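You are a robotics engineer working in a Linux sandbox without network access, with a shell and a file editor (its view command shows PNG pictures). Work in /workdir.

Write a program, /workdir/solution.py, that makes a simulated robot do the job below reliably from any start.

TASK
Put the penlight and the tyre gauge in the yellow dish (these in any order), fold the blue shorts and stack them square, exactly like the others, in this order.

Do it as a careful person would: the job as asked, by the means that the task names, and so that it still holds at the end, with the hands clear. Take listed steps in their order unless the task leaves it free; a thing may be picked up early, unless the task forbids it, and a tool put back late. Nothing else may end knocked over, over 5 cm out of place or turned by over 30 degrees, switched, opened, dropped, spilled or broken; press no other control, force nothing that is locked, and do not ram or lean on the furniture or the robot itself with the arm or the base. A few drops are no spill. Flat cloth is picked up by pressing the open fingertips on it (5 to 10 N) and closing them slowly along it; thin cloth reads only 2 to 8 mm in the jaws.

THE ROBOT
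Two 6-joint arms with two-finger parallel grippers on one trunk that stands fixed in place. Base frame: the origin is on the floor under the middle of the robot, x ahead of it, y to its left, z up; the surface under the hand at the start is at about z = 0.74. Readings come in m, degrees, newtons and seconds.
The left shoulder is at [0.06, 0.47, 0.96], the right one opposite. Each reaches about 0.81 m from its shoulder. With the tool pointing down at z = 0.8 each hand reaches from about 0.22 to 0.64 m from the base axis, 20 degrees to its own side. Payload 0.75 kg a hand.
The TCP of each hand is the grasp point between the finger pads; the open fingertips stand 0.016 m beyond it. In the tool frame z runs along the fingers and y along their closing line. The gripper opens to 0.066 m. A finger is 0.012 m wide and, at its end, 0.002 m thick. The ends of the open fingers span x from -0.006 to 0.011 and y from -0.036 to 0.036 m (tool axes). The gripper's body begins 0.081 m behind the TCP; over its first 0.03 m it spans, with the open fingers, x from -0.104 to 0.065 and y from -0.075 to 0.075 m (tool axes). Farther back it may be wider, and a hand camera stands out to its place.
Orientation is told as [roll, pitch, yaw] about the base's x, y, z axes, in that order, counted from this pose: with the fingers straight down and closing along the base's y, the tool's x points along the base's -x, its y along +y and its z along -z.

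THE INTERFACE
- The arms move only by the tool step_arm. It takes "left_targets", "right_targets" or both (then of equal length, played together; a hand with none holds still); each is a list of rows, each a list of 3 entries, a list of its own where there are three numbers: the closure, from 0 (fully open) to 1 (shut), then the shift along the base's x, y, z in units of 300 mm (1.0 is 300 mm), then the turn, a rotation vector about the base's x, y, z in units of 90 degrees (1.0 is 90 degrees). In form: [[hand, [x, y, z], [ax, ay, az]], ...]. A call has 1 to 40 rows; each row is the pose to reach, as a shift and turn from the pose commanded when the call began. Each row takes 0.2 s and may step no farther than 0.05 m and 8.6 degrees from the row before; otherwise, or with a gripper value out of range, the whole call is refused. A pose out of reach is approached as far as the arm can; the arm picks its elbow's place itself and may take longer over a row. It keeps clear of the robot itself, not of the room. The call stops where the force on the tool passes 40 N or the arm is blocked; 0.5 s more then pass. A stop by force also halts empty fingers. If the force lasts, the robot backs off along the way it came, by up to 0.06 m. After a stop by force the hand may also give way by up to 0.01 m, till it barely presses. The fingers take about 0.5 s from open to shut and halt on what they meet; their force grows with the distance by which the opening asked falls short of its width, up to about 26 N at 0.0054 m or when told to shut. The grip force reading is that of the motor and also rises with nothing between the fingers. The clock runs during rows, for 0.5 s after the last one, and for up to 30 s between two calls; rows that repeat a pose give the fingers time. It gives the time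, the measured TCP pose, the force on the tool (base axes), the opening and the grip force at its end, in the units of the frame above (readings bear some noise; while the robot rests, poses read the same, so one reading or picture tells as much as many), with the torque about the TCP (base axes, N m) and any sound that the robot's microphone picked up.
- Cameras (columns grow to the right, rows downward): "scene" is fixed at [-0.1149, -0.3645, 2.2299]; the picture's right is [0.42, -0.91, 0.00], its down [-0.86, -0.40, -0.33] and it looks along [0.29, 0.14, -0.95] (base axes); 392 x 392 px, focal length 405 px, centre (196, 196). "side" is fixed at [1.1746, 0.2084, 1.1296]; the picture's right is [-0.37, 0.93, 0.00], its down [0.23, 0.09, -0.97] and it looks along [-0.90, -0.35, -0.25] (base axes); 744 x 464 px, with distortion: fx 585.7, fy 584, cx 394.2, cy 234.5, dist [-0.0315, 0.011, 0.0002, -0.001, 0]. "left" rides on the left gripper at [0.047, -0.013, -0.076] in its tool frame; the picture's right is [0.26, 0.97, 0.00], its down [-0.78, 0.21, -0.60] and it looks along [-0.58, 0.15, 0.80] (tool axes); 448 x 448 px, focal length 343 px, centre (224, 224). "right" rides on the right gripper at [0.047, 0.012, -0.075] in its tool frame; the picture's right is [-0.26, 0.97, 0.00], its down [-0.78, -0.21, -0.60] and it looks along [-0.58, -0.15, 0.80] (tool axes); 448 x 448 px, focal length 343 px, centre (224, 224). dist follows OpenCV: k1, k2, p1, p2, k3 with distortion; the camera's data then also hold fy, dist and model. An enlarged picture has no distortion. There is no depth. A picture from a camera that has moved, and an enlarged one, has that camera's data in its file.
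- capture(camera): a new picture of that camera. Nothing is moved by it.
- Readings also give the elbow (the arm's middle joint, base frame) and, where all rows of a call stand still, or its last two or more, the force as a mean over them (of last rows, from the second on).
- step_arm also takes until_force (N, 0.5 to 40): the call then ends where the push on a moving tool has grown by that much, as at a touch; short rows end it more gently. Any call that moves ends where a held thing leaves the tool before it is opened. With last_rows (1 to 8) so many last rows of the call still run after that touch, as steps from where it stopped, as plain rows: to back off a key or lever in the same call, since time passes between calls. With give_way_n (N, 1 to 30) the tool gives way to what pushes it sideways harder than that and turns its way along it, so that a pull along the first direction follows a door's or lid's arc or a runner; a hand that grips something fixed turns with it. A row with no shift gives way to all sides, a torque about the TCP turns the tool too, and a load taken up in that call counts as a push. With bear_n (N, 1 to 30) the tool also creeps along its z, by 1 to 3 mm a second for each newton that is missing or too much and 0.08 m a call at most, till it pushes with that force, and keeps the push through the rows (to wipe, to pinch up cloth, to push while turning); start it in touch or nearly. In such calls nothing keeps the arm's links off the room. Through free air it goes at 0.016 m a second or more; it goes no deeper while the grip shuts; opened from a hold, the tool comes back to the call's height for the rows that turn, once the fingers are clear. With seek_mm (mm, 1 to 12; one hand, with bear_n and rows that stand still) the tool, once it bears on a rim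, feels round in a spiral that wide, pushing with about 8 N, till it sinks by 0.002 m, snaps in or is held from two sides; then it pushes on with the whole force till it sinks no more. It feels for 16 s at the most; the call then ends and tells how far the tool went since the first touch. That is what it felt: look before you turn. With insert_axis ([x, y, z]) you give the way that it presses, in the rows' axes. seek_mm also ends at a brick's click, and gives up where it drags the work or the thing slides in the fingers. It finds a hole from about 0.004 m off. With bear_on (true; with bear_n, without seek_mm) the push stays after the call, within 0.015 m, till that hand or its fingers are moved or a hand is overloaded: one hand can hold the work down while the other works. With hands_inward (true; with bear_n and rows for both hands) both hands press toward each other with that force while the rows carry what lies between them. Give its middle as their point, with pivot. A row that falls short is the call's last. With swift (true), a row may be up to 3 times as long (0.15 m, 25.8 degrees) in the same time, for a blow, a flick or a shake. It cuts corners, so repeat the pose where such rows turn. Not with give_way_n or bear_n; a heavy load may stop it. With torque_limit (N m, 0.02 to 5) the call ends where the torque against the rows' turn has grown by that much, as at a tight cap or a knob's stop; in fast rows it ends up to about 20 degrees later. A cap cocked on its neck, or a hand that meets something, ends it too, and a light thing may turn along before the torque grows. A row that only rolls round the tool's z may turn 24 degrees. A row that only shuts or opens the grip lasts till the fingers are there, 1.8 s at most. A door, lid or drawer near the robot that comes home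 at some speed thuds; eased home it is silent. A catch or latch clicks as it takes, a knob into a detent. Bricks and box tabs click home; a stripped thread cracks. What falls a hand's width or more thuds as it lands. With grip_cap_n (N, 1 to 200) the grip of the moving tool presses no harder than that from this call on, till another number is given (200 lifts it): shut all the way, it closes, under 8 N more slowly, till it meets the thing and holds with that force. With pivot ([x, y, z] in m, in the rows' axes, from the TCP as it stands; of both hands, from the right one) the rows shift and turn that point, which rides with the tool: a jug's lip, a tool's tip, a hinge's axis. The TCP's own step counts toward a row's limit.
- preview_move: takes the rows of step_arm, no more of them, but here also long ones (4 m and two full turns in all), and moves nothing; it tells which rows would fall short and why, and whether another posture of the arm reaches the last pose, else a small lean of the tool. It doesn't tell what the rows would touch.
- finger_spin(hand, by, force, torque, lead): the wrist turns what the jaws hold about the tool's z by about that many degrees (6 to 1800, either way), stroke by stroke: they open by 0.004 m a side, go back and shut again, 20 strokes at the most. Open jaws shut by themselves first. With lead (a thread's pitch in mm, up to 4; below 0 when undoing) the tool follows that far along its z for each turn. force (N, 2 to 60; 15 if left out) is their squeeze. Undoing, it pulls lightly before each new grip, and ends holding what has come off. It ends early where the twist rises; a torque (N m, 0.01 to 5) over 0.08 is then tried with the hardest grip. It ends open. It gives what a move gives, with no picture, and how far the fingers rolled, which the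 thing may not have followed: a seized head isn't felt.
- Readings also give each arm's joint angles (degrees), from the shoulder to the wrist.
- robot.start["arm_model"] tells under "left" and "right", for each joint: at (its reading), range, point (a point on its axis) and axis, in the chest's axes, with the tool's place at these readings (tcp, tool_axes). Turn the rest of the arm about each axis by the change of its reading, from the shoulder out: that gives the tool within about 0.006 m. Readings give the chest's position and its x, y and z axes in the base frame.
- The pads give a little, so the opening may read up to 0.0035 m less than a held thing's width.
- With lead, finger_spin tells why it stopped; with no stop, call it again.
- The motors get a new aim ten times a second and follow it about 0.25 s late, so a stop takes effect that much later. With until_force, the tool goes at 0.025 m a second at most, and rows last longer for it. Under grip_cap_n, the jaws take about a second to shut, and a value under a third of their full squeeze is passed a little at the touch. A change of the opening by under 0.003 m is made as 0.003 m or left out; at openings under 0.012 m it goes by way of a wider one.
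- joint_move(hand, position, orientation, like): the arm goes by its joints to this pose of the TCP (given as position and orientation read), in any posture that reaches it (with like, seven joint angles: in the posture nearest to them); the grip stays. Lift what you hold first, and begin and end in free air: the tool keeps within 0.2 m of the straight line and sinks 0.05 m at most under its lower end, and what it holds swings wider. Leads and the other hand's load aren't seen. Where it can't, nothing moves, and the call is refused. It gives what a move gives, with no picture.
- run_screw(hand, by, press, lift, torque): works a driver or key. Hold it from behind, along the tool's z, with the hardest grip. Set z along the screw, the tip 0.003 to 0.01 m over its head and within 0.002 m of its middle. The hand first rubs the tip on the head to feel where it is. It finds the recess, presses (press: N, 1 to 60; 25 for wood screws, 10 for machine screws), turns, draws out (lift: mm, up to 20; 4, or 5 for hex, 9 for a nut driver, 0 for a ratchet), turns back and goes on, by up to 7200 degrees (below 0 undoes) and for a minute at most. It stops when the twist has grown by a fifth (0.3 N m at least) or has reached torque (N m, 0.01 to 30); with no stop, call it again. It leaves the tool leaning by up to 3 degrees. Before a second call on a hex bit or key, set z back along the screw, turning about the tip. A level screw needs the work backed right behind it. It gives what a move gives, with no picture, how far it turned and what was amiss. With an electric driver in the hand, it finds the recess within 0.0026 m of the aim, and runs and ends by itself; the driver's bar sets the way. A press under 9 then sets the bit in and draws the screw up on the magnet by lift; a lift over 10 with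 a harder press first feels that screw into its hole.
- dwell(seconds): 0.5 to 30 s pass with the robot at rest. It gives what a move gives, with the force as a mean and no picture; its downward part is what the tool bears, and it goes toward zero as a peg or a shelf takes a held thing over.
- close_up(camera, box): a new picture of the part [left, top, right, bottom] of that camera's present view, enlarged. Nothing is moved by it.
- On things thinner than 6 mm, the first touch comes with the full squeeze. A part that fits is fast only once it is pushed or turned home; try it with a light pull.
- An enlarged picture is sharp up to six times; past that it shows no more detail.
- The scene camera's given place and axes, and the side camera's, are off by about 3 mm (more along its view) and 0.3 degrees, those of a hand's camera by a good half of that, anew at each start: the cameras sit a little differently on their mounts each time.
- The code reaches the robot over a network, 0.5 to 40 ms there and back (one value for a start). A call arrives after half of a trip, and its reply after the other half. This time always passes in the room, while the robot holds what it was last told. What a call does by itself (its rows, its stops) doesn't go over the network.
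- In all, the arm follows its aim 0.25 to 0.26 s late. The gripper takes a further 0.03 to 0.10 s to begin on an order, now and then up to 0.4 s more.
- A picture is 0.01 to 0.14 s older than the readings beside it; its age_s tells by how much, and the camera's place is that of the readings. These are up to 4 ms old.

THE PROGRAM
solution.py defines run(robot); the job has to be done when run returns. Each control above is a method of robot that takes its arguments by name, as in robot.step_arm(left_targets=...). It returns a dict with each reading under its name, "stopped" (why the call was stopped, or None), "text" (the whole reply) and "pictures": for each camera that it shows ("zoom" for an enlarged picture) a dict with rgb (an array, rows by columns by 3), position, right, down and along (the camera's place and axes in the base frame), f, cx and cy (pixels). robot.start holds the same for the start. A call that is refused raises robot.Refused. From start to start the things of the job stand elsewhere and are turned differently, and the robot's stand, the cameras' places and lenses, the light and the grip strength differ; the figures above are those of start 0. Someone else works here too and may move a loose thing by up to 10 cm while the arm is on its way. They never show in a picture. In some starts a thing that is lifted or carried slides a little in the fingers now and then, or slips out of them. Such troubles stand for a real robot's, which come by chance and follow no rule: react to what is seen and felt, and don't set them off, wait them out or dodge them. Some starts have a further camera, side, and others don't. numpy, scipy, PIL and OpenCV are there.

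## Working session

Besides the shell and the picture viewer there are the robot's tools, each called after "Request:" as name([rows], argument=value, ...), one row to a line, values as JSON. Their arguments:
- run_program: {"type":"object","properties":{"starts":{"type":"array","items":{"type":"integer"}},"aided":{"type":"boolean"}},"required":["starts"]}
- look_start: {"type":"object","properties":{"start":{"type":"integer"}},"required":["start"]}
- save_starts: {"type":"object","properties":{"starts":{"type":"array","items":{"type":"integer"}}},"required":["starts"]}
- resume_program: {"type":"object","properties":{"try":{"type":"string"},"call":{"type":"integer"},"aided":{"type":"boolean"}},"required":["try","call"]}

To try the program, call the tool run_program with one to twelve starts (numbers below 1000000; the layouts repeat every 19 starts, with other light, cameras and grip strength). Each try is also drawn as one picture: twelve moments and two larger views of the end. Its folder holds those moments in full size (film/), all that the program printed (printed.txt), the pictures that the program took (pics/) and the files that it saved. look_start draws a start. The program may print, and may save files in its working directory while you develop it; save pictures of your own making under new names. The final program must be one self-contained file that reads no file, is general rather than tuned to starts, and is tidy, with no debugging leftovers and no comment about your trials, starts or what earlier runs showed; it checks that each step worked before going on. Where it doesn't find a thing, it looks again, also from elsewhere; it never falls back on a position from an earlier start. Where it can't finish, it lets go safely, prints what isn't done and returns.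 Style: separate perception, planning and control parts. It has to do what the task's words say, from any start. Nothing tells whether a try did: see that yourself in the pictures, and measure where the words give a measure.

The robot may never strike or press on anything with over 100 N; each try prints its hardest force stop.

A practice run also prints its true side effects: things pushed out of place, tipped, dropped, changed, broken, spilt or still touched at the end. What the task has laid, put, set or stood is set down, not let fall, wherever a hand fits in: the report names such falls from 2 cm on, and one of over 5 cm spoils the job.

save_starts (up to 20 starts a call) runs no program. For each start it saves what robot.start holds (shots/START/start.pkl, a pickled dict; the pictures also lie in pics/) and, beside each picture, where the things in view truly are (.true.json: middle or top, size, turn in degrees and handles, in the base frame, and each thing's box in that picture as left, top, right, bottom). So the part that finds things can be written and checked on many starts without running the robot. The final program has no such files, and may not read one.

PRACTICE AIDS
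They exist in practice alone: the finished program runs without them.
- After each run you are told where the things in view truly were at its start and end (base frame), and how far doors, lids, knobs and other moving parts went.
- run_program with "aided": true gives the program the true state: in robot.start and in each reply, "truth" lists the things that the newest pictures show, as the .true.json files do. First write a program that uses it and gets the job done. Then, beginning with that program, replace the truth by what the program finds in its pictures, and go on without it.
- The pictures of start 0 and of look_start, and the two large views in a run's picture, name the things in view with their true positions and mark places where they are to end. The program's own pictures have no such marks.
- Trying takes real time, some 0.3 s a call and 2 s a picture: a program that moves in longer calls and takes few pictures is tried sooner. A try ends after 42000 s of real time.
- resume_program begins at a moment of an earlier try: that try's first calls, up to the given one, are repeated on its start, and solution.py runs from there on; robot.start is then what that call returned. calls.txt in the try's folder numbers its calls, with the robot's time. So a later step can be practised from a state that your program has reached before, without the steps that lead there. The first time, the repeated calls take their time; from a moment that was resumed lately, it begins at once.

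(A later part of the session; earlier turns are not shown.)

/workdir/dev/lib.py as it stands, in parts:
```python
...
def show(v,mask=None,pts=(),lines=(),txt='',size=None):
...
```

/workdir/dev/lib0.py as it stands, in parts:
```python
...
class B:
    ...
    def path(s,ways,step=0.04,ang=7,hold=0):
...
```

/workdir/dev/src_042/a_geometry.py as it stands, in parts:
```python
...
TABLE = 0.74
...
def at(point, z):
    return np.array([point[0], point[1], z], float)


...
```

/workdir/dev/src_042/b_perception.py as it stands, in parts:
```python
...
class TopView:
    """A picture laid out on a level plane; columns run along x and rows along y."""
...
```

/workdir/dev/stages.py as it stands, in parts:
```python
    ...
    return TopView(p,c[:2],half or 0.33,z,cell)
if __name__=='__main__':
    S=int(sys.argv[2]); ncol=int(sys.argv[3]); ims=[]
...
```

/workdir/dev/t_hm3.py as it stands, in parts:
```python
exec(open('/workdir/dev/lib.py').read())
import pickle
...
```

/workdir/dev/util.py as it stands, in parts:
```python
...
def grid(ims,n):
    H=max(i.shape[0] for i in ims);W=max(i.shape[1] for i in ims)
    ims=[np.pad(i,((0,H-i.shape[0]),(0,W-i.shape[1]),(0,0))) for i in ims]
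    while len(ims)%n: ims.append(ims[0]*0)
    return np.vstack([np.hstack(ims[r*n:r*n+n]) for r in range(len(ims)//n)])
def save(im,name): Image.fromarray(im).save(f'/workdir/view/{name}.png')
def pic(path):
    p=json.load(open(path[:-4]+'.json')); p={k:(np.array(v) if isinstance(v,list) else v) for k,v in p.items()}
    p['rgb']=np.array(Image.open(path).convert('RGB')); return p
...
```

View /workdir/runs/042_start325/film.png

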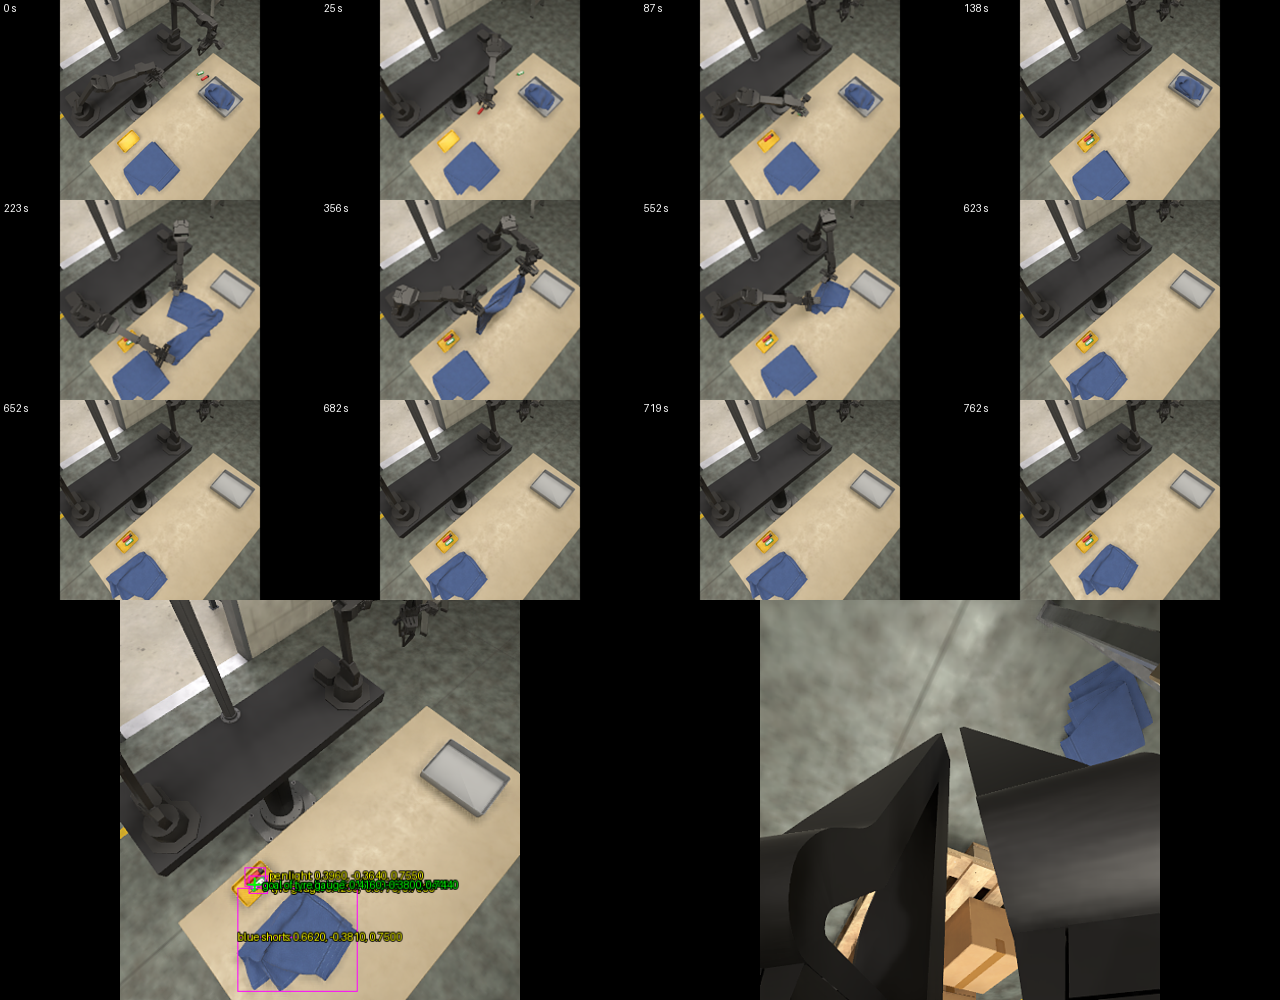

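View /workdir/runs/042_start318/film.png

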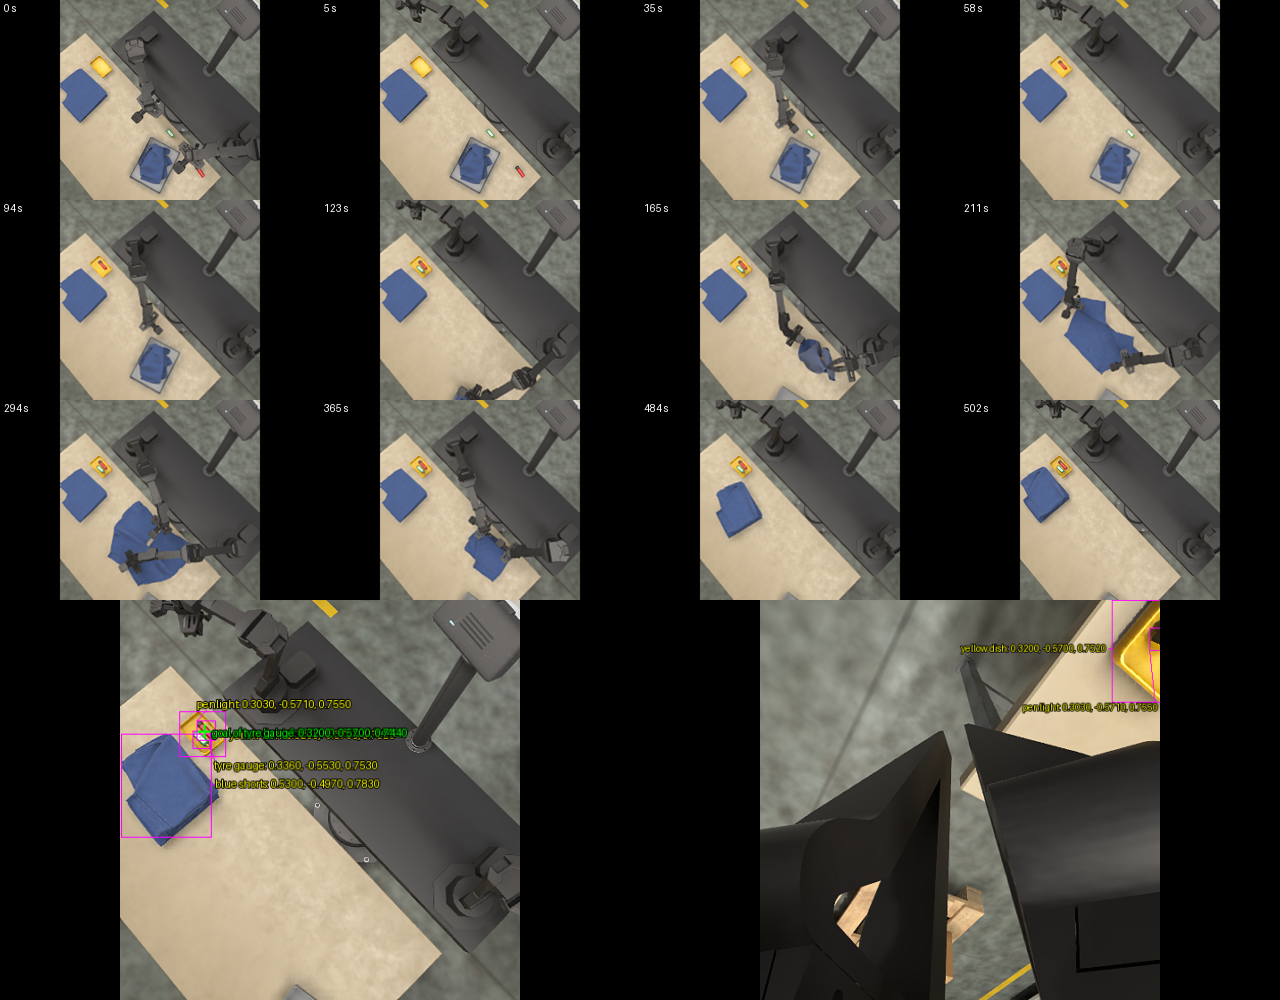

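```bash
cd /workdir; cat src/d_things.py
```

```text
# ----------------------------------------------------------------------------
# The job: finding things, and the rigid ones
# ----------------------------------------------------------------------------

class Workplace:
    """The robot at the table, and where things were last seen."""

    def __init__(self, robot):
        self.arms = Arms(robot)
        self.hands = Hands(self.arms)
        self.arms.park()
        self.cameras = Cameras(robot, self.arms)
        self.survey = self.cameras.overview()
        self.top, self.warmth = table_patch(self.survey)
        xs, ys = self.survey.points[self.top].T
        near = np.percentile(xs, 0.2) + 0.005
        self.table = Table(near, left=np.percentile(ys, 99.8), right=np.percentile(ys, 0.2), front=max(near + 0.025, 0.26))
        self.last_seen = {}
        self.tray = None
        self.pile = None
        self.loose_corner = None

    def on_table(self, view):
        return self.survey.sample(self.top, view.behind(self.survey.z))

    def look_for(self, name):
        """Finds a small thing, first where it was last and then all over the table."""
        patch = largest_patch(self.survey.coloured(LOOKS[name].colour) & self.top)
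        hint = self.last_seen.get(name, self.survey.points[patch].mean(axis=0) if patch.any() else None)
        tiles = [(self.table.near + x, self.table.left - y) for x in (0.2, 0.55) for y in (0.3, 0.7, 1.1)]
        looks = [(self.look_from_above, hint, 0.16), (self.look_by_hand, hint, 0.2)] if hint is not None else []
        looks += [(look, tile, 0.3) for look in (self.look_from_above, self.look_by_hand) for tile in tiles]
        for look, centre, half in looks:
            box = look(name, centre, half)
            if box:
                self.last_seen[name] = box.frame.origin
                return box
        raise Setback(f"the {name} is not to be seen")

    def look_from_above(self, name, centre, half):
        self.arms.park()
        view = self.cameras.top_view(centre, half, TABLE + LOOKS[name].height)
        return find_thing(view, name, self.on_table(view))

    def look_by_hand(self, name, centre, half):
        view = self.view_by_hand(centre, half, TABLE + LOOKS[name].height)
        return find_thing(view, name, self.on_table(view))

    def view_by_hand(self, centre, half, z):
        hand = "left" if centre[1] > 0 else "right"
        position = at((np.clip(centre[0], 0.28, 0.42), centre[1]), TABLE + 0.12 + half)
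        self.arms.park([other for other in HANDS if other != hand])
        self.arms.travel({hand: Goal(position, tool_axes(0.0, 18.0, 180.0), 0.0)})
        return self.cameras.hand_view(hand, centre, half, z, half / 150)

    def look_at_tray(self):
        """Finds the tray: where it is expected, or else as the largest grey patch on the left."""
        self.arms.park()
        for search in (self.tray is None, True):
            if search:
                view = self.cameras.overview()
                grey = view.grown(self.top & view.seen & (view.warmth() < 0.6 * self.warmth), -0.04)
                grey = largest_patch(grey & (view.points[..., 1] > self.table.left - 0.6))
                if not grey.any():
                    continue
            centre = view.points[grey].mean(axis=0) if search else self.tray.frame.origin
            view = self.cameras.top_view(centre, 0.27, TABLE + TRAY_HEIGHT)
            box = find_tray(view, self.warmth, self.on_table(view), self.tray)
            if box:
                self.tray = box
                return box
        raise Setback("the tray is not to be seen")

    def search_pile(self):
        """The middle of the largest blue patch that is not in the tray."""
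        view = self.cameras.overview()
        patch = largest_patch(view.coloured("blue") & self.top & ~view.within(self.tray.frame.origin, 0.22))
        if view.area(patch) < 0.02:
            raise Setback("the pile is not to be seen")
        return view.points[patch].mean(axis=0)

    def look_at_pile(self, expected=None):
        """Finds the pile where it is expected, and looks again if only a part of it shows there."""
        self.arms.park()
        expected = expected or self.pile
        centre, angle = (expected.world(PILE_MIDDLE), expected.angle) if expected else (self.search_pile(), 0.0)
        for turns, worst in (((-20, 0, 20), 0.011), ((-50, -25, 0, 25, 50), 0.02)):
            view = self.cameras.top_view(centre, 0.27, PILE_TOP)
            mask = largest_patch(view.coloured("blue") & view.grown(self.on_table(view), 0.06) & view.within(centre, 0.26))
            face = view.top_face(mask, PILE_TOP - TABLE - 0.01)
            if view.area(face) > 0.01:
                frame, misfit = fit_garment(view, face, FOLDED, angle + np.array(turns))
                if misfit < worst:
                    self.pile, self.pile_view, self.pile_mask = frame, view, mask
                    return frame
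                centre = view.points[face].mean(axis=0)
            elif self.pile:
                centre = self.pile.world(PILE_MIDDLE)
        raise Setback("the pile is not to be seen")

    def ground(self, point):
        return PILE_TOP if self.pile_view.sample(self.pile_mask, point) else TABLE

    def beside_pile(self, view):
        """What shows of the shorts in a scene view; against the pile they do not."""
        pile = self.pile_view.sample(self.pile_view.grown(self.pile_mask, 0.004), view.behind(self.pile_view.z))
        return view.coloured("blue") & ~pile

    def look_at_shorts(self, centre, half=0.33, z=TABLE + 0.01, cell=0.002):
        self.arms.park()
        view = self.cameras.top_view(centre, half, z, cell)
        cloth = largest_patch(self.beside_pile(view) & view.grown(self.on_table(view), 0.01))
        if view.area(cloth) < 0.01:
            raise Setback("the shorts are not where they should be")
        return view, cloth

    def find_shorts(self):
        """The middle of the shorts, wherever they lie on the table; a hand looks into the tray if they show nowhere else."""
        self.arms.park()
        view = self.cameras.overview()
        cloth = largest_patch(view.grown(self.beside_pile(view) & self.top, -0.01))
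        if view.area(cloth) < 0.004:
            view = self.view_by_hand(self.tray.frame.origin, 0.2, TABLE + 0.03)
            cloth = largest_patch(view.grown(view.coloured("blue") & view.within(view.centre, 0.2), -0.01))
        if view.area(cloth) < 0.004:
            raise Setback("the shorts are not to be seen")
        return view.points[cloth].mean(axis=0)


class Tidier:
    """Puts the small things in the dish and shifts the tray."""

    def __init__(self, workplace):
        self.workplace = workplace
        self.arms, self.hands, self.cameras = workplace.arms, workplace.hands, workplace.cameras

    def put_in_dish(self, name, other):
        """Works on until the thing is seen in the dish; the left hand passes on what the right cannot reach."""
        for _ in range(8):
            thing, dish, neighbour = map(self.workplace.look_for, (name, "dish", other))
            if lies_in(thing, dish):
                return
            hand = picking_hand(thing)
            if thing.frame.origin[0] < PLATFORM_EDGE + 0.055:
                self.hands.push(hand, *raking(thing.frame.origin), tips_first=False)
            elif self.pick_up(hand, name, thing.frame):
                relay = relay_place(self.workplace.table, self.workplace.tray, neighbour)
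                if hand == "left":
                    self.set_down(hand, relay)
                else:
                    self.lay_in(name, dish, place_in_dish(dish, neighbour), relay)
            self.workplace.last_seen[name] = self.arms.position(hand)[:2]
        raise Setback(f"the {name} does not get into the dish")

    def pick_up(self, hand, name, frame):
        ground = self.workplace.ground(frame.origin)
        for _ in range(3):
            self.hands.hover({hand: Pinch(at(frame.origin, ground), frame.angle + 90, 0.052, 45)}, height=0.06, setback=0.025)
            seen = find_thing(self.cameras.hand_view(hand, frame.origin, 0.16, ground + LOOKS[name].height), name)
            if seen is None:
                return False
            moved = distance(seen.frame.origin, frame.origin) > 0.022 or abs(wrapped(seen.frame.angle - frame.angle, 180)) > 12
            frame = seen.frame
            if not moved:
                break
        if not moved and self.hands.lower(hand, at(frame.origin, ground)) < 0.012:
            self.hands.shut([hand])
            if self.hands.holds_thing(hand):
                self.arms.shift({hand: 0.05 * UP}, step=0.025)
                if self.hands.holds_thing(hand):
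                    return True
        self.hands.let_go(hand)
        return False

    def carry(self, hand, frame, rise=0.0):
        """Carries the held thing low over the table to a place, and tells whether it is still held."""
        arms, point = self.arms, at(frame.origin, TABLE + 0.045 + rise)
        axes, cost = pinch_options(hand, point, frame.angle + 90, 0, tilt=tilt_of(arms.axes(hand)))
        axes = arms.orient({hand: point}, {hand: (axes, cost + 0.06 * angle_between(axes, arms.axes(hand)))})[hand]
        goal = Goal(point - FINGERTIP * axes[:, 2], axes)
        points = way_past(self.workplace.tray, arms.aim[hand].position, goal.position)
        poses = poses_along(hand, arms.aim[hand], goal, points, TABLE + 0.05 + rise + FINGERTIP)
        if arms.move(*({hand: pose} for pose in poses)) and self.hands.holds_thing(hand):
            return True
        if self.hands.holds_thing(hand):
            self.hands.lower(hand, at(arms.position(hand), TABLE + 0.004))
        self.hands.let_go(hand)
        return False

    def set_down(self, hand, frame):
        if self.carry(hand, frame):
            self.hands.lower(hand, at(frame.origin, TABLE + 0.003))
            self.hands.let_go(hand, 0.025)

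    def carry_to_dish(self, name, frame):
        """Carries the held thing low over the dish; higher over its rim only if it has swung down in the fingers."""
        before = self.cameras.held_patch("right", name)
        if not self.carry("right", Frame(frame.origin + (0, 0.13), frame.angle)):
            return False
        rise = 0.03 * (likeness(before, self.cameras.held_patch("right", name)) < 0.7)
        self.arms.shift({"right": rise * UP})
        return self.carry("right", frame, rise)

    def lay_in(self, name, dish, offset, relay):
        """Lays the held thing in the dish, or back on the table if the dish has gone."""
        for _ in range(3):
            if not self.carry_to_dish(name, Frame(dish.frame.world(offset), dish.frame.angle)):
                return
            view = self.cameras.hand_view("right", dish.frame.origin, 0.15, TABLE + LOOKS["dish"].height, 0.0015, True)
            frame = refind_dish(view, dish)
            if frame is None:
                break
            along, across = dish.frame.local(frame.origin)
            if abs(along) < 0.045 and abs(across) < 0.02:
                self.hands.lower("right", at(dish.frame.world(offset + (0, across)), TABLE + 0.009))
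                return self.hands.let_go("right")
            dish = dish._replace(frame=frame)
        self.set_down("right", relay)

    def slide_tray(self, goal):
        """Slides the tray to a place by one of its walls."""
        arms, hands = self.arms, self.hands
        for attempt in range(5):
            tray = self.workplace.look_at_tray()
            if distance(tray.frame.origin, goal.origin) < 0.02 + 0.005 * attempt and abs(tray.frame.angle - goal.angle) < 18:
                return
            hold, line = tray_hold(tray, goal)
            wall = at(tray.frame.world(hold), TABLE + TRAY_HEIGHT - 0.018)
            hands.hover({"left": Pinch(wall, tray.frame.angle + line, 0.036 + 0.007 * attempt, 0)}, height=0.06)
            if hands.lower("left", wall) < 0.01:
                hands.shut(["left"])
                if arms.opening("left") > EMPTY:
                    hands.slide("left", at(goal.world(hold) - wall[:2], 0.003), goal.angle - tray.frame.angle)
                    self.workplace.tray = tray._replace(frame=goal)
            hands.let_go("left", 0.025)
        raise Setback("the tray does not slide to its place")

    def slide_pile(self, goal, tolerance):
        """Drags the pile to a place with a fingertip, for as long as that brings it closer."""
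        workplace, dish = self.workplace, self.workplace.look_for("dish")
        for _ in range(7):
            offset = pile_offset(workplace.pile, goal)
            if offset < tolerance:
                return
            self.hands.drag("right", [at(point, PILE_TOP) for point in plan_drag(workplace.pile, goal, dish)])
            if pile_offset(workplace.look_at_pile(goal), goal) > offset - 0.004 and lies_near(workplace.pile, goal, 0.04, 20):
                return
        if not lies_near(workplace.pile, goal, 0.04, 25):
            raise Setback("the pile does not slide to its place")

    def push_stack(self, goal):
        """Pushes the pile by its sides, which leaves what lies on top alone, and learns where they touch the fingers."""
        workplace, dish, play = self.workplace, self.workplace.look_for("dish"), {}
        for _ in range(16):
            push = plan_push(workplace.pile, goal, dish)
            if push is None:
                break
            end = push.start + (push.length + play.get(push.side, -0.008)) * push.way
            reached = self.hands.push(push.hand, at(push.start - PUSH_RUN_UP * push.way, PUSH_HEIGHT), at(end, PUSH_HEIGHT))
            pile = workplace.look_at_pile(Frame(workplace.pile.origin + push.length * push.way, workplace.pile.angle))
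            moved = (pile.world(push.hold) - push.start) @ push.way
            play[push.side] = np.clip((reached[:2] - push.start) @ push.way - moved, -0.02, 0.02)
        if not lies_near(workplace.pile, goal, 0.04, 25):
            raise Setback("the pile does not get back to its place")
```

```bash
cd /workdir; awk '$2>520 && $2<660' runs/042_start325/calls.txt | tr '\n' ';'; echo; ls runs/042_start325/pics | grep png | tail -75 | tr '\n' ' '; cat runs/042_start325/pics/549_scene.json; cat dev/t_seq.py; cat dev/lib.py | head -60
```

```text
334 520.8 s step_arm;335 521.7 s step_arm;336 522.8 s step_arm;337 526.5 s step_arm;338 526.5 s close_up;339 526.6 s close_up;340 532.9 s step_arm;341 534.2 s step_arm;342 534.9 s step_arm;343 539.4 s step_arm;344 540.5 s step_arm;345 541.6 s step_arm;346 545.3 s step_arm;347 545.3 s close_up;348 545.4 s close_up;349 551.6 s step_arm;350 553.0 s step_arm;351 553.7 s step_arm;352 558.3 s step_arm;353 559.2 s step_arm;354 560.4 s step_arm;355 564.1 s step_arm;356 564.1 s close_up;357 564.2 s close_up;358 565.0 s step_arm;359 566.1 s step_arm;360 567.0 s step_arm;361 571.8 s step_arm;362 571.8 s close_up;363 571.8 s close_up;364 578.2 s step_arm;365 579.5 s step_arm;366 580.2 s step_arm;367 585.8 s step_arm;368 587.3 s step_arm;369 588.4 s step_arm;370 592.1 s step_arm;371 592.1 s close_up;372 596.1 s step_arm;373 597.4 s step_arm;374 598.2 s step_arm;375 598.9 s step_arm;376 599.6 s step_arm;377 600.3 s step_arm;378 601.6 s step_arm;379 602.4 s step_arm;380 603.5 s step_arm;381 607.6 s step_arm;382 607.6 s close_up;383 607.7 s close_up;384 607.7 s capture;385 610.5 s step_arm;386 610.5 s capture;387 611.4 s step_arm;388 612.4 s step_arm;389 615.2 s step_arm;390 615.2 s capture;391 618.0 s step_arm;392 618.0 s capture;393 618.9 s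 step_arm;394 619.8 s step_arm;395 622.6 s step_arm;396 622.6 s capture;397 625.4 s step_arm;398 625.4 s capture;399 626.3 s step_arm;400 627.2 s step_arm;401 630.0 s step_arm;402 630.0 s capture;403 632.8 s step_arm;404 632.8 s capture;405 633.7 s step_arm;406 634.6 s step_arm;407 637.4 s step_arm;408 637.4 s capture;409 640.1 s step_arm;410 640.1 s capture;411 641.1 s step_arm;412 642.0 s step_arm;413 644.8 s step_arm;414 644.8 s capture;415 647.5 s step_arm;416 647.5 s capture;417 648.5 s step_arm;418 649.4 s step_arm;419 652.1 s step_arm;420 652.1 s capture;421 654.9 s step_arm;422 654.9 s capture;423 655.9 s step_arm;424 656.8 s step_arm;425 659.5 s step_arm;426 659.5 s capture;
236_right.png 254_zoom.png 258_zoom.png 267_zoom.png 279_right.png 302_zoom.png 332_zoom.png 333_zoom.png 334_zoom.png 343_zoom.png 344_zoom.png 353_zoom.png 354_zoom.png 362_zoom.png 363_zoom.png 372_zoom.png 373_zoom.png 382_zoom.png 383_zoom.png 391_zoom.png 392_zoom.png 401_zoom.png 402_zoom.png 407_zoom.png 408_zoom.png 417_zoom.png 428_zoom.png 429_zoom.png 430_scene.png 432_left.png 436_scene.png 438_left.png 442_scene.png 444_left.png 448_scene.png 450_left.png 454_scene.png 456_left.png 460_scene.png 462_left.png 466_scene.png 468_left.png 472_scene.png 474_left.png 478_scene.png 480_left.png 484_scene.png 486_left.png 490_scene.png 492_left.png 496_scene.png 498_left.png 502_scene.png 504_left.png 508_scene.png 510_left.png 514_scene.png 516_left.png 520_scene.png 522_left.png 526_scene.png 528_left.png 532_scene.png 534_left.png 538_zoom.png 539_zoom.png 548_zoom.png 549_scene.png 551_left.png 553_zoom.png 554_zoom.png 555_zoom.png 556_zoom.png 557_zoom.png 558_zoom.png {"position": [0.6751, -0.284, 1.8586], "right": [0.6906, 0.7233, 0.0], "down": [0.6673, -0.6371, -0.3857], "along":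 [-0.2789, 0.2663, -0.9226], "f": 277.0, "cx": 196.0, "cy": 196.0, "age_s": 0.1}# t_seq.py size ncol RUN:from:to ... : all pictures between two calls
src=open('/workdir/dev/stages.py').read().split("if __name__")[0]; exec(src)
ims=[]; S=int(sys.argv[1])
for spec in sys.argv[3:]:
    r,lo,hi=spec.split(':')
    for d in runs(r):
        for q in pics_of(d):
            if not int(lo)<=q['n']<=int(hi): continue
            p=pic(q['file']); t=f"{d.split('start')[1]} {q['stage']} #{q['n']}"
            if q['cam'] in('zoom',):
                c=zoom_view(p); half=0.5*p['rgb'].shape[0]/p['f']*np.linalg.norm(p['position']-at(c.centre,TABLE))*1.15
                v=TopView(p,c.centre,half,TABLE+0.005,half/200); im=show(v,txt=t,size=S)
                m=re.search(r'cloth (\[\[.*\]\]) neck (\[[^\]]*\])',q['line'])
                if m:
                    C=np.array(eval(m[1])); n=len(v.rgb); k=S/n
                    for c,name in zip(C,'ABCD'):
                        if c[2]>TABLE+0.08: continue
                        pp=tuple(int(round(k*(n-0.5-u))) for u in v.pixels(c)[::-1]); cv2.putText(im,name,(min(max(pp[0]-4,0),S-10),min(max(pp[1]+4,24),S-2)),0,0.45,(255,255,0),1)
                ims.append(im)
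            else:
                i=cv2.resize(p['rgb'],(S,S),interpolation=cv2.INTER_AREA); i=np.clip(i*(245/max(np.percentile(i,98),120)),0,255).astype(np.uint8); cv2.putText(i,t,(2,12),0,0.42,(255,0,0),1); ims.append(i)
save(grid(ims,int(sys.argv[2])),'a')
import sys,glob,os,json,re; sys.path.insert(0,'/workdir/dev')
from util import load,truth,grid,save,pic
for _f in ['a_geometry','a_plans']+sorted(os.path.basename(x)[:-3] for x in glob.glob('/workdir/src/b_*.py')): exec(open(f'/workdir/src/{_f}.py').read())
np.set_printoptions(precision=3,suppress=True,linewidth=200)
def show(v,mask=None,pts=(),lines=(),txt='',size=None):
    "top view drawn with +x up, +y left"
    im=np.clip(v.rgb*(240/max(np.percentile(v.rgb,98),100)),0,255).astype(np.uint8)*v.seen[...,None].astype(np.uint8)
    if mask is not None: im[mask^ndimage.binary_erosion(mask)]=(255,255,0)
    im=np.ascontiguousarray(im.transpose(1,0,2)[::-1,::-1]); n=len(im); k=(size or n)/n
    if size: im=cv2.resize(im,(size,size),interpolation=cv2.INTER_AREA if k<1 else cv2.INTER_LINEAR)
    px=lambda p:tuple(int(round(k*(n-0.5-c))) for c in v.pixels(p)[::-1])
    C=[(255,0,0),(0,255,0),(255,0,255),(0,255,255),(255,128,0),(255,255,255)]
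    for j,p in enumerate(pts):
        if p is not None:
            for q in np.atleast_2d(p): cv2.circle(im,px(q),3,C[j%6],1)
    for j,l in enumerate(lines): cv2.polylines(im,[np.array([px(p) for p in l])],True,C[j%6],1)
    cv2.putText(im,txt,(2,12),0,0.42,(255,0,0),1); return im
```

```bash
cd /workdir; cat src/c_control.py
```

```text
# ----------------------------------------------------------------------------
# Control
# ----------------------------------------------------------------------------

ROW_STEP, ROW_TURN = 0.048, 8.0
SHUT = 1.0
EMPTY = 0.0006
PARKING = {hand: Goal(SHOULDER[hand] + (0.05, 0.26 * SIDE[hand], 0.04), tool_axes(45.0 * SIDE[hand])) for hand in HANDS}


def closure_for(opening):
    return float(np.clip(1 - opening / FULL_OPENING, 0, 1))


def stiffness(hand, point):
    """Newtons for each metre that the hand is told to go beyond what it touches."""
    return np.interp(distance(point, SHOULDER[hand]), [0.35, 0.5, 0.7], [1800, 1200, 550])


class Arms:
    """Moves the arms through absolute poses and keeps track of what they were told."""

    def __init__(self, robot):
        self.robot = robot
        self.readings = robot.start if "left_position" in robot.start else robot.dwell(seconds=0.5)
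        self.aim = {hand: Goal(self.position(hand), self.axes(hand), closure_for(self.opening(hand))) for hand in HANDS}
        self.parked_error = {}

    def position(self, hand):
        return np.array(self.readings[hand + "_position"])

    def axes(self, hand):
        return Rotation.from_euler("xyz", self.readings[hand + "_orientation"], degrees=True).as_matrix() @ DOWN

    def force(self, hand):
        return np.array(self.readings[hand + "_contact_force"])

    def torque(self, hand):
        return np.array(self.readings[hand + "_wrist_torque"])

    def opening(self, hand):
        return self.readings[hand + "_opening"]

    def grip_force(self, hand):
        return self.readings[hand + "_grip_force"]

    def error(self, hand):
        return self.position(hand) - self.aim[hand].position

    def move(self, *waypoints, step=ROW_STEP, hold=0, **options):
        """Goes through waypoints, each a Goal per hand. Tells whether the last was reached."""
        hands = [hand for hand in HANDS if any(hand in waypoint for waypoint in waypoints)]
        rows = [{hand: self.aim[hand] for hand in hands}]
        for waypoint in waypoints:
            rows += self._rows_between(rows[-1], waypoint, step)
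        rows = rows[1:] + rows[-1:] * hold
        return all(self._play(rows[first:first + 40], options) for first in range(0, len(rows), 40))

    @staticmethod
    def _rows_between(start, waypoint, step):
        end = {hand: Goal(*(old if new is None else new for old, new in zip(goal, waypoint.get(hand, Goal()))))
               for hand, goal in start.items()}
        count = int(np.ceil(max(max(np.linalg.norm(end[hand].position - goal.position) / step,
                                    angle_between(end[hand].axes, goal.axes) / ROW_TURN, 1) for hand, goal in start.items())))
        return [{hand: blend(goal, end[hand], share)._replace(closure=goal.closure + share * (end[hand].closure - goal.closure))
                 for hand, goal in start.items()} for share in np.arange(1, count + 1) / count]

    def _play(self, rows, options):
        targets = {}
        for hand in rows[0]:
            origin = self.aim[hand]
            targets[hand + "_targets"] = [
                [float(np.clip(row[hand].closure, 0, 1)), ((row[hand].position - origin.position) / 0.3).tolist(),
                 (Rotation.from_matrix(row[hand].axes @ origin.axes.T).as_rotvec() / (np.pi / 2)).tolist()]
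                for row in rows]
        self.readings = self.robot.step_arm(**targets, **options)
        shortfall = re.search(r"\(row (\d+):[^)]*short by ([\d.]+) m", self.readings["text"])
        reached = not self.readings["stopped"] and "out of reach" not in self.readings["text"]
        for hand, goal in rows[-1].items():
            if reached:
                self.aim[hand] = goal
            elif shortfall and not self.readings["stopped"] and float(shortfall[2]) < 0.012:
                self.aim[hand] = rows[int(shortfall[1]) - 1][hand]
            else:
                self.aim[hand] = Goal(self.position(hand), self.axes(hand), goal.closure)
        return reached

    def orient(self, positions, options):
        """Picks orientations for some hands that keep them clear of each other and of a hand that holds still."""
        still = {hand: self.aim[hand] for hand in HANDS if hand not in options}
        return choose_orientations({**positions, **{hand: aim.position for hand, aim in still.items()}},
                                   {**options, **{hand: (aim.axes[None], np.zeros(1)) for hand, aim in still.items()}})

    def carry(self, *places, **options):
        """Goes through places, each a (position, yaw[, lean]) per hand, leaning the tool as the reach demands."""
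        waypoints = []
        for place in places:
            before = waypoints[-1] if waypoints else self.aim
            positions = {hand: np.array(wish[0], float) for hand, wish in place.items()}
            axes = self.orient(positions, {
                hand: carry_options(hand, positions[hand], *wish[1:], before=before[hand]) for hand, wish in place.items()})
            waypoints.append({hand: Goal(positions[hand], axes[hand]) for hand in place})
        return self.move(*waypoints, **options)

    def travel(self, goals):
        """Takes hands to poses by way of free air."""
        if all(distance(self.aim[hand].position, goal.position) < 0.07
               and angle_between(self.aim[hand].axes, goal.axes) < 60 for hand, goal in goals.items()):
            return self.move(goals)
        return self.move(*free_ways(self.aim, goals))

    def shift(self, offsets, closure=None, **options):
        return self.move({hand: Goal(self.aim[hand].position + offset, None, closure)
                          for hand, offset in offsets.items()}, **options)

    def settle(self, positions, tolerance=0.004):
        """Brings the hands to positions as they are read, against the joints' friction."""
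        for _ in range(3):
            offsets = {hand: position - self.position(hand) for hand, position in positions.items()}
            if max(map(np.linalg.norm, offsets.values())) < tolerance or not self.shift(offsets):
                break

    def set_closure(self, hands, *closures, **options):
        return self.move(*({hand: Goal(closure=closure) for hand in hands} for closure in closures), **options)

    def withdraw(self, hands, height=0.07):
        """Draws the hands back along their fingers."""
        return self.shift({hand: -height * self.aim[hand].axes[:, 2] + 0.02 * UP for hand in hands})

    def is_parked(self, hand):
        return distance(self.aim[hand].position, PARKING[hand].position) < 0.06

    def park(self, hands=HANDS):
        """Swings hands out of the scene camera's view of the table, unless they are shut on something."""
        goals = {hand: PARKING[hand] for hand in hands if self.aim[hand].closure < 0.95 and not self.is_parked(hand)}
        if goals and self.travel(goals):
            for hand in goals:
                self._allow_for_creep(hand)

    def _allow_for_creep(self, hand):
        """Bearing on something shifts the robot's own aim, which shows as a changed error at the parking place."""
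        creep = self.error(hand) - self.parked_error.setdefault(hand, self.error(hand))
        if np.linalg.norm(creep) > 0.01:
            self.aim[hand] = self.aim[hand]._replace(position=self.aim[hand].position + creep)


Pinch = namedtuple("Pinch", "point line opening freedom flips", defaults=((0.0, 180.0),))


class Hands:
    """Takes hold of things and of cloth, and lets them go."""

    PRESS = 11.0
    GRIP = 28.0

    def __init__(self, arms):
        self.arms = arms
        self.missed = set()

    def hover(self, pinches, later_turn=0.0, height=0.04, setback=0.0):
        """Brings the fingers over the points, closing along the lines."""
        arms = self.arms
        axes = arms.orient({hand: pinch.point + FINGERTIP * UP for hand, pinch in pinches.items()}, {
            hand: pinch_options(hand, pinch.point, pinch.line, pinch.freedom, later_turn, flips=pinch.flips)
            for hand, pinch in pinches.items()})
        goals = {}
        for hand, pinch in pinches.items():
            position = pinch.point + height * UP + axes[hand] @ (setback, 0, -FINGERTIP)
            goals[hand] = Goal(position, axes[hand], closure_for(pinch.opening))
        return arms.travel(goals)

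    def fingertips(self, hand):
        return self.arms.position(hand) + FINGERTIP * self.arms.axes(hand)[:, 2]

    def holds(self):
        return {hand: self.fingertips(hand) for hand in HANDS}

    def tool_place(self, hand, point):
        """Where the tool stands when its fingertips are at a point."""
        return point - FINGERTIP * self.arms.axes(hand)[:, 2]

    def reaches(self, hand, point):
        """Whether the hand can press on a point without turning."""
        return posture(hand, self.tool_place(hand, point) - 0.02 * UP, self.arms.aim[hand].axes).slack > 1

    def lower(self, hand, point, clear=0.035):
        """Takes the fingertips to a point from straight above, or until they touch; tells how far above it they end."""
        arms, place = self.arms, self.tool_place(hand, point)
        arms.settle({hand: place + clear * UP}, 0.003)
        arms.shift({hand: place - arms.position(hand) + 0.005 * UP}, step=0.012)
        for _ in range(8):
            offset = place - arms.position(hand)
            if offset[2] > -0.002 or arms.force(hand)[2] > 6 or not arms.shift({hand: np.clip(offset, -0.006, 0.006)}):
                break
        for bearable in (6, 9, 9, 9):
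            if arms.force(hand)[2] > bearable:
                arms.shift({hand: 0.003 * UP})
        return arms.position(hand)[2] - place[2]

    def shut(self, hands):
        """Shuts the fingers, and once more from a little wider where the grip stays weak."""
        arms = self.arms
        for again in range(3):
            if again:
                arms.move({hand: Goal(closure=closure_for(arms.opening(hand) + 0.004)) for hand in hands})
            if not arms.set_closure(hands, SHUT, grip_cap_n=self.GRIP):
                arms.set_closure(hands, SHUT)
            hands = [hand for hand in hands if arms.opening(hand) > EMPTY and arms.grip_force(hand) < 15]
            if not hands:
                break

    def let_go(self, hand, margin=0.008):
        """Opens just enough to free a thing and rises off it."""
        self.arms.set_closure([hand], closure_for(self.arms.opening(hand) + margin))
        self.arms.withdraw([hand])

    def press(self, points, force=PRESS, level=False):
        """Presses the fingertips on the cloth; if asked, so that both of them bear."""
        arms = self.arms
        aim = {hand: self.tool_place(hand, point) - arms.error(hand) * [0.7, 0.7, 0] - 0.7 * force / stiffness(hand, point) * UP
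               for hand, point in points.items()}
        arms.move({hand: Goal(at(aim[hand], arms.aim[hand].position[2])) for hand in aim},
                  {hand: Goal(aim[hand] + 0.018 * UP) for hand in aim}, {hand: Goal(aim[hand]) for hand in aim}, step=0.02)
        self._bear(points, force)
        if level:
            for angle in (4.0, 2.0, 1.0):
                self._roll_level(points, angle)
            self._bear(points, force)

    def _bear(self, points, force):
        arms = self.arms
        for _ in range(5):
            lacks = {hand: force - arms.force(hand)[2] for hand, point in points.items()
                     if arms.force(hand)[2] < force - 1.5 and self.fingertips(hand)[2] > point[2] - 0.018}
            gaps = {hand: max(self.fingertips(hand)[2] - points[hand][2], 0) * (lack > force - 3) for hand, lack in lacks.items()}
            if not lacks or not arms.shift({hand: -min(gaps[hand] + (lack + 1) / stiffness(hand, points[hand]), 0.015) * UP
                                            for hand, lack in lacks.items()}):
                break

    def _roll_level(self, points, angle):
        """Lifts the fingers, rolls them the way the wrist's torque shows, and presses again."""
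        arms, goals, lifts = self.arms, {}, {}
        for hand, point in points.items():
            aim = arms.aim[hand]
            torque = arms.torque(hand) - FINGERTIP * np.cross(arms.axes(hand)[:, 2], arms.force(hand))
            position = aim.position + 0.6 * at(point - self.fingertips(hand), 0)
            rolled = rolled_about_tips(position, aim.axes, angle * np.sign(torque @ hinge_of(aim.axes)))
            slack = min(posture(hand, rolled[0] + rise * UP, rolled[1]).slack for rise in (-0.01, 0.07))
            goals[hand] = Goal(*rolled) if slack > 0.5 else Goal(aim.position, aim.axes)
            lifts[hand] = (max(arms.error(hand)[2], 0) + 0.03) * UP
        raised = {hand: goal._replace(position=goal.position + lifts[hand]) for hand, goal in goals.items()}
        arms.move({hand: Goal(arms.aim[hand].position + lifts[hand]) for hand in goals}, raised, raised, goals, step=0.025)

    def pinch(self, points, least=EMPTY, deeper=None, lift=0.025, force=PRESS, level=True, tug=False):
        """Gathers cloth under the hovering fingers and lifts it; tells whether each hand holds at least this thickness.

        With a step for each hand that leads deeper into the cloth, a thin hold is put back and tried again there.
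        """
        arms, points, thin = self.arms, dict(points), list(points)
        closures = {hand: arms.aim[hand].closure for hand in points}
        for again in range(4 if deeper else 1):
            if again:
                self.put_back({hand: points[hand] for hand in thin}, closures)
                points.update({hand: points[hand] + at(deeper[hand], 0) / again for hand in thin})
            self.press({hand: points[hand] for hand in thin}, force + again, level and not again)
            self.shut(thin)
            arms.move({hand: Goal(arms.position(hand) + lift * UP) for hand in thin}, step=0.02)
            if tug and all(arms.opening(hand) > least for hand in points):
                self.tug()
            thin = [hand for hand in points if not least < arms.opening(hand) < 0.025]
            if not thin:
                break
        return not thin

    def snatch(self, hand, point):
        """Pinches any thickness of cloth; only a hand that has missed before levels its fingertips for it."""
        caught = self.pinch({hand: point}, level=hand in self.missed)
        if not caught:
            self.missed.add(hand)
        return caught

    def tug(self):
        """Pulls the hands apart for a moment, which draws out layers that are barely caught."""
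        before = {hand: Goal(self.arms.aim[hand].position) for hand in HANDS}
        self.stretch(self.span() + 0.04, 10.0)
        self.arms.move(before)
        self.tighten(HANDS)

    def put_back(self, points, closures):
        """Sets pinched cloth down where it was, and smooths it by opening the fingers on it."""
        self.press(points, 6.0)
        self.arms.move({hand: Goal(closure=closures[hand]) for hand in points})
        self.arms.move({hand: Goal(self.tool_place(hand, point) + 0.05 * UP) for hand, point in points.items()})

    def approach(self, hand, path, height, way=None):
        """Brings the shut fingers over the start of a path, in a posture that can follow it."""
        axes = self.arms.orient({hand: path[0] + FINGERTIP * UP}, {hand: path_options(hand, path, way)})[hand]
        self.arms.travel({hand: Goal(path[0] + height * UP - FINGERTIP * axes[:, 2], axes, 0.9)})

    def drag(self, hand, path, force=6.0):
        """Presses the fingers on something flat and takes it along a path."""
        arms = self.arms
        self.approach(hand, path, 0.045)
        self.press({hand: path[0]}, force + 3)
        lead = arms.aim[hand].position - at(self.fingertips(hand) - path[0], 0) - path[0]
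        arms.move(*({hand: Goal(point + lead)} for point in path[1:]), step=0.025, bear_n=force)
        arms.shift({hand: at(path[-1] - self.fingertips(hand), 0)}, bear_n=force)
        arms.withdraw([hand], 0.09)

    def push(self, hand, start, end, tips_first=True):
        """Moves the fingertips just above the table from one point to another, and tells where they got."""
        arms, way = self.arms, at(unit((end - start)[:2]), 0)
        self.approach(hand, [start, end], 0.08, way[:2] if tips_first else None)
        self.lower(hand, start, 0.06)
        arms.shift({hand: at(end - self.fingertips(hand) - 0.004 * way, 0)}, step=0.02)
        for _ in range(3):
            offset = end - self.fingertips(hand)
            if offset @ way < 0.002 or not arms.shift({hand: at(offset, max(offset[2], -0.004))}):
                break
        reached = self.fingertips(hand)
        arms.shift({hand: -0.035 * way + 0.01 * UP})
        arms.withdraw([hand], 0.09)
        return reached

    def slide(self, hand, offset, turn):
        """Moves what is gripped over the table, leaning along the fingers' faces as the reach demands."""
        arms = self.arms
        point, line = self.fingertips(hand) + offset, heading(arms.aim[hand].axes[:, 1]) + turn
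        axes, cost = pinch_options(hand, point, line, 0, tilt=tilt_of(arms.aim[hand].axes))
        cost = cost + 1000 * (axes[:, :, 1] @ arms.aim[hand].axes[:, 1] < 0)
        axes = arms.orient({hand: point}, {hand: (axes, cost)})[hand]
        arms.move({hand: Goal(point - FINGERTIP * axes[:, 2] - arms.error(hand), axes)}, step=0.025)

    def holds_cloth(self, hand):
        return self.arms.aim[hand].closure > 0.94 and EMPTY < self.arms.opening(hand) < 0.025

    def both_hold(self):
        return all(map(self.holds_cloth, HANDS))

    def holds_thing(self, hand):
        return 0.012 < self.arms.opening(hand) < 0.036

    def tighten(self, hands):
        weak = [hand for hand in hands if self.holds_cloth(hand) and self.arms.grip_force(hand) < 15]
        if weak:
            self.arms.set_closure(weak, 0.95, SHUT)

    def span(self):
        return float(np.linalg.norm(self.arms.position("left") - self.arms.position("right")))

    def stretch(self, longest, pull=7.5):
        """Moves the hands apart until the cloth is taut, and gives the span."""
        arms = self.arms
        while self.span() < longest:
            apart = unit(arms.position("left") - arms.position("right"))
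            if (arms.force("right") - arms.force("left")) @ apart / 2 > pull:
                arms.shift({hand: -0.004 * SIDE[hand] * apart for hand in HANDS})
                break
            if not arms.shift({hand: 0.012 * SIDE[hand] * apart for hand in HANDS}):
                break
        return self.span()

    def lay(self, places):
        """Takes what hangs from both hands to a first place, lets it settle and lays it through the others."""
        for _ in range(3):
            laid = self.arms.carry(places[0], hold=4) and self.arms.carry(*places[1:], step=0.035)
            if not self.both_hold():
                raise Setback("the shorts slip out of the fingers")
            if laid:
                return
        raise Setback("the arms do not get through the laying")

    def release(self, hands, opening=0.045):
        self.arms.set_closure(hands, closure_for(opening))
        self.arms.withdraw(hands, 0.06)

    def leave_lying(self):
        """Lowers the hands that are shut to the table, and takes both hands away."""
        arms = self.arms
        shut = [hand for hand in HANDS if arms.aim[hand].closure > 0.94]
        if shut:
            arms.shift({hand: min(TABLE + 0.02 - self.fingertips(hand)[2], 0) * UP for hand in shut}, step=0.03)
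            self.release(shut)
        arms.park()
```

```bash
cd /workdir; cat > dev/t_raw.py <<'E'
# t_raw.py size ncol RUN_startS:from:to ... : pictures by file number, zooms drawn from above
exec(open('/workdir/dev/lib.py').read())
def zoom_centre(p,z=TABLE):
    h,w=p['rgb'].shape[:2]
    ray=np.array(p['along'])+(w/2-p['cx'])/p['f']*np.array(p['right'])+(h/2-p['cy'])/p['f']*np.array(p['down'])
    return (np.array(p['position'])+ray*(z-p['position'][2])/ray[2])[:2]
def files(r): return sorted((int(os.path.basename(f).split('_')[0]),f) for f in glob.glob(f'/workdir/runs/{r}/pics/*.png'))
def draw(n,f,S,tag=''):
    p=pic(f); t=f"{tag} #{n}"
    if 'zoom' in f:
        c=zoom_centre(p); half=0.5*p['rgb'].shape[0]/p['f']*np.linalg.norm(p['position']-at(c,TABLE))*1.05
        return show(TopView(p,c,half,TABLE+0.005,half/200),txt=t+f' {c.round(2)} {half:.2f}',size=S)
    i=cv2.resize(p['rgb'],(S,S),interpolation=cv2.INTER_AREA); i=np.clip(i*(245/max(np.percentile(i,98),120)),0,255).astype(np.uint8); cv2.putText(i,t,(2,12),0,0.42,(255,0,0),1); return i
if __name__=='__main__':
    ims=[]; S=int(sys.argv[1])
    for spec in sys.argv[3:]:
        r,lo,hi=spec.split(':')
        ims+=[draw(n,f,S,r[-3:]) for n,f in files(r) if int(lo)<=n<=int(hi)]
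    save(grid(ims,int(sys.argv[2])),'a')
E
python3 dev/t_raw.py 270 5 042_start325:332:430
```

```text
(no output)
```

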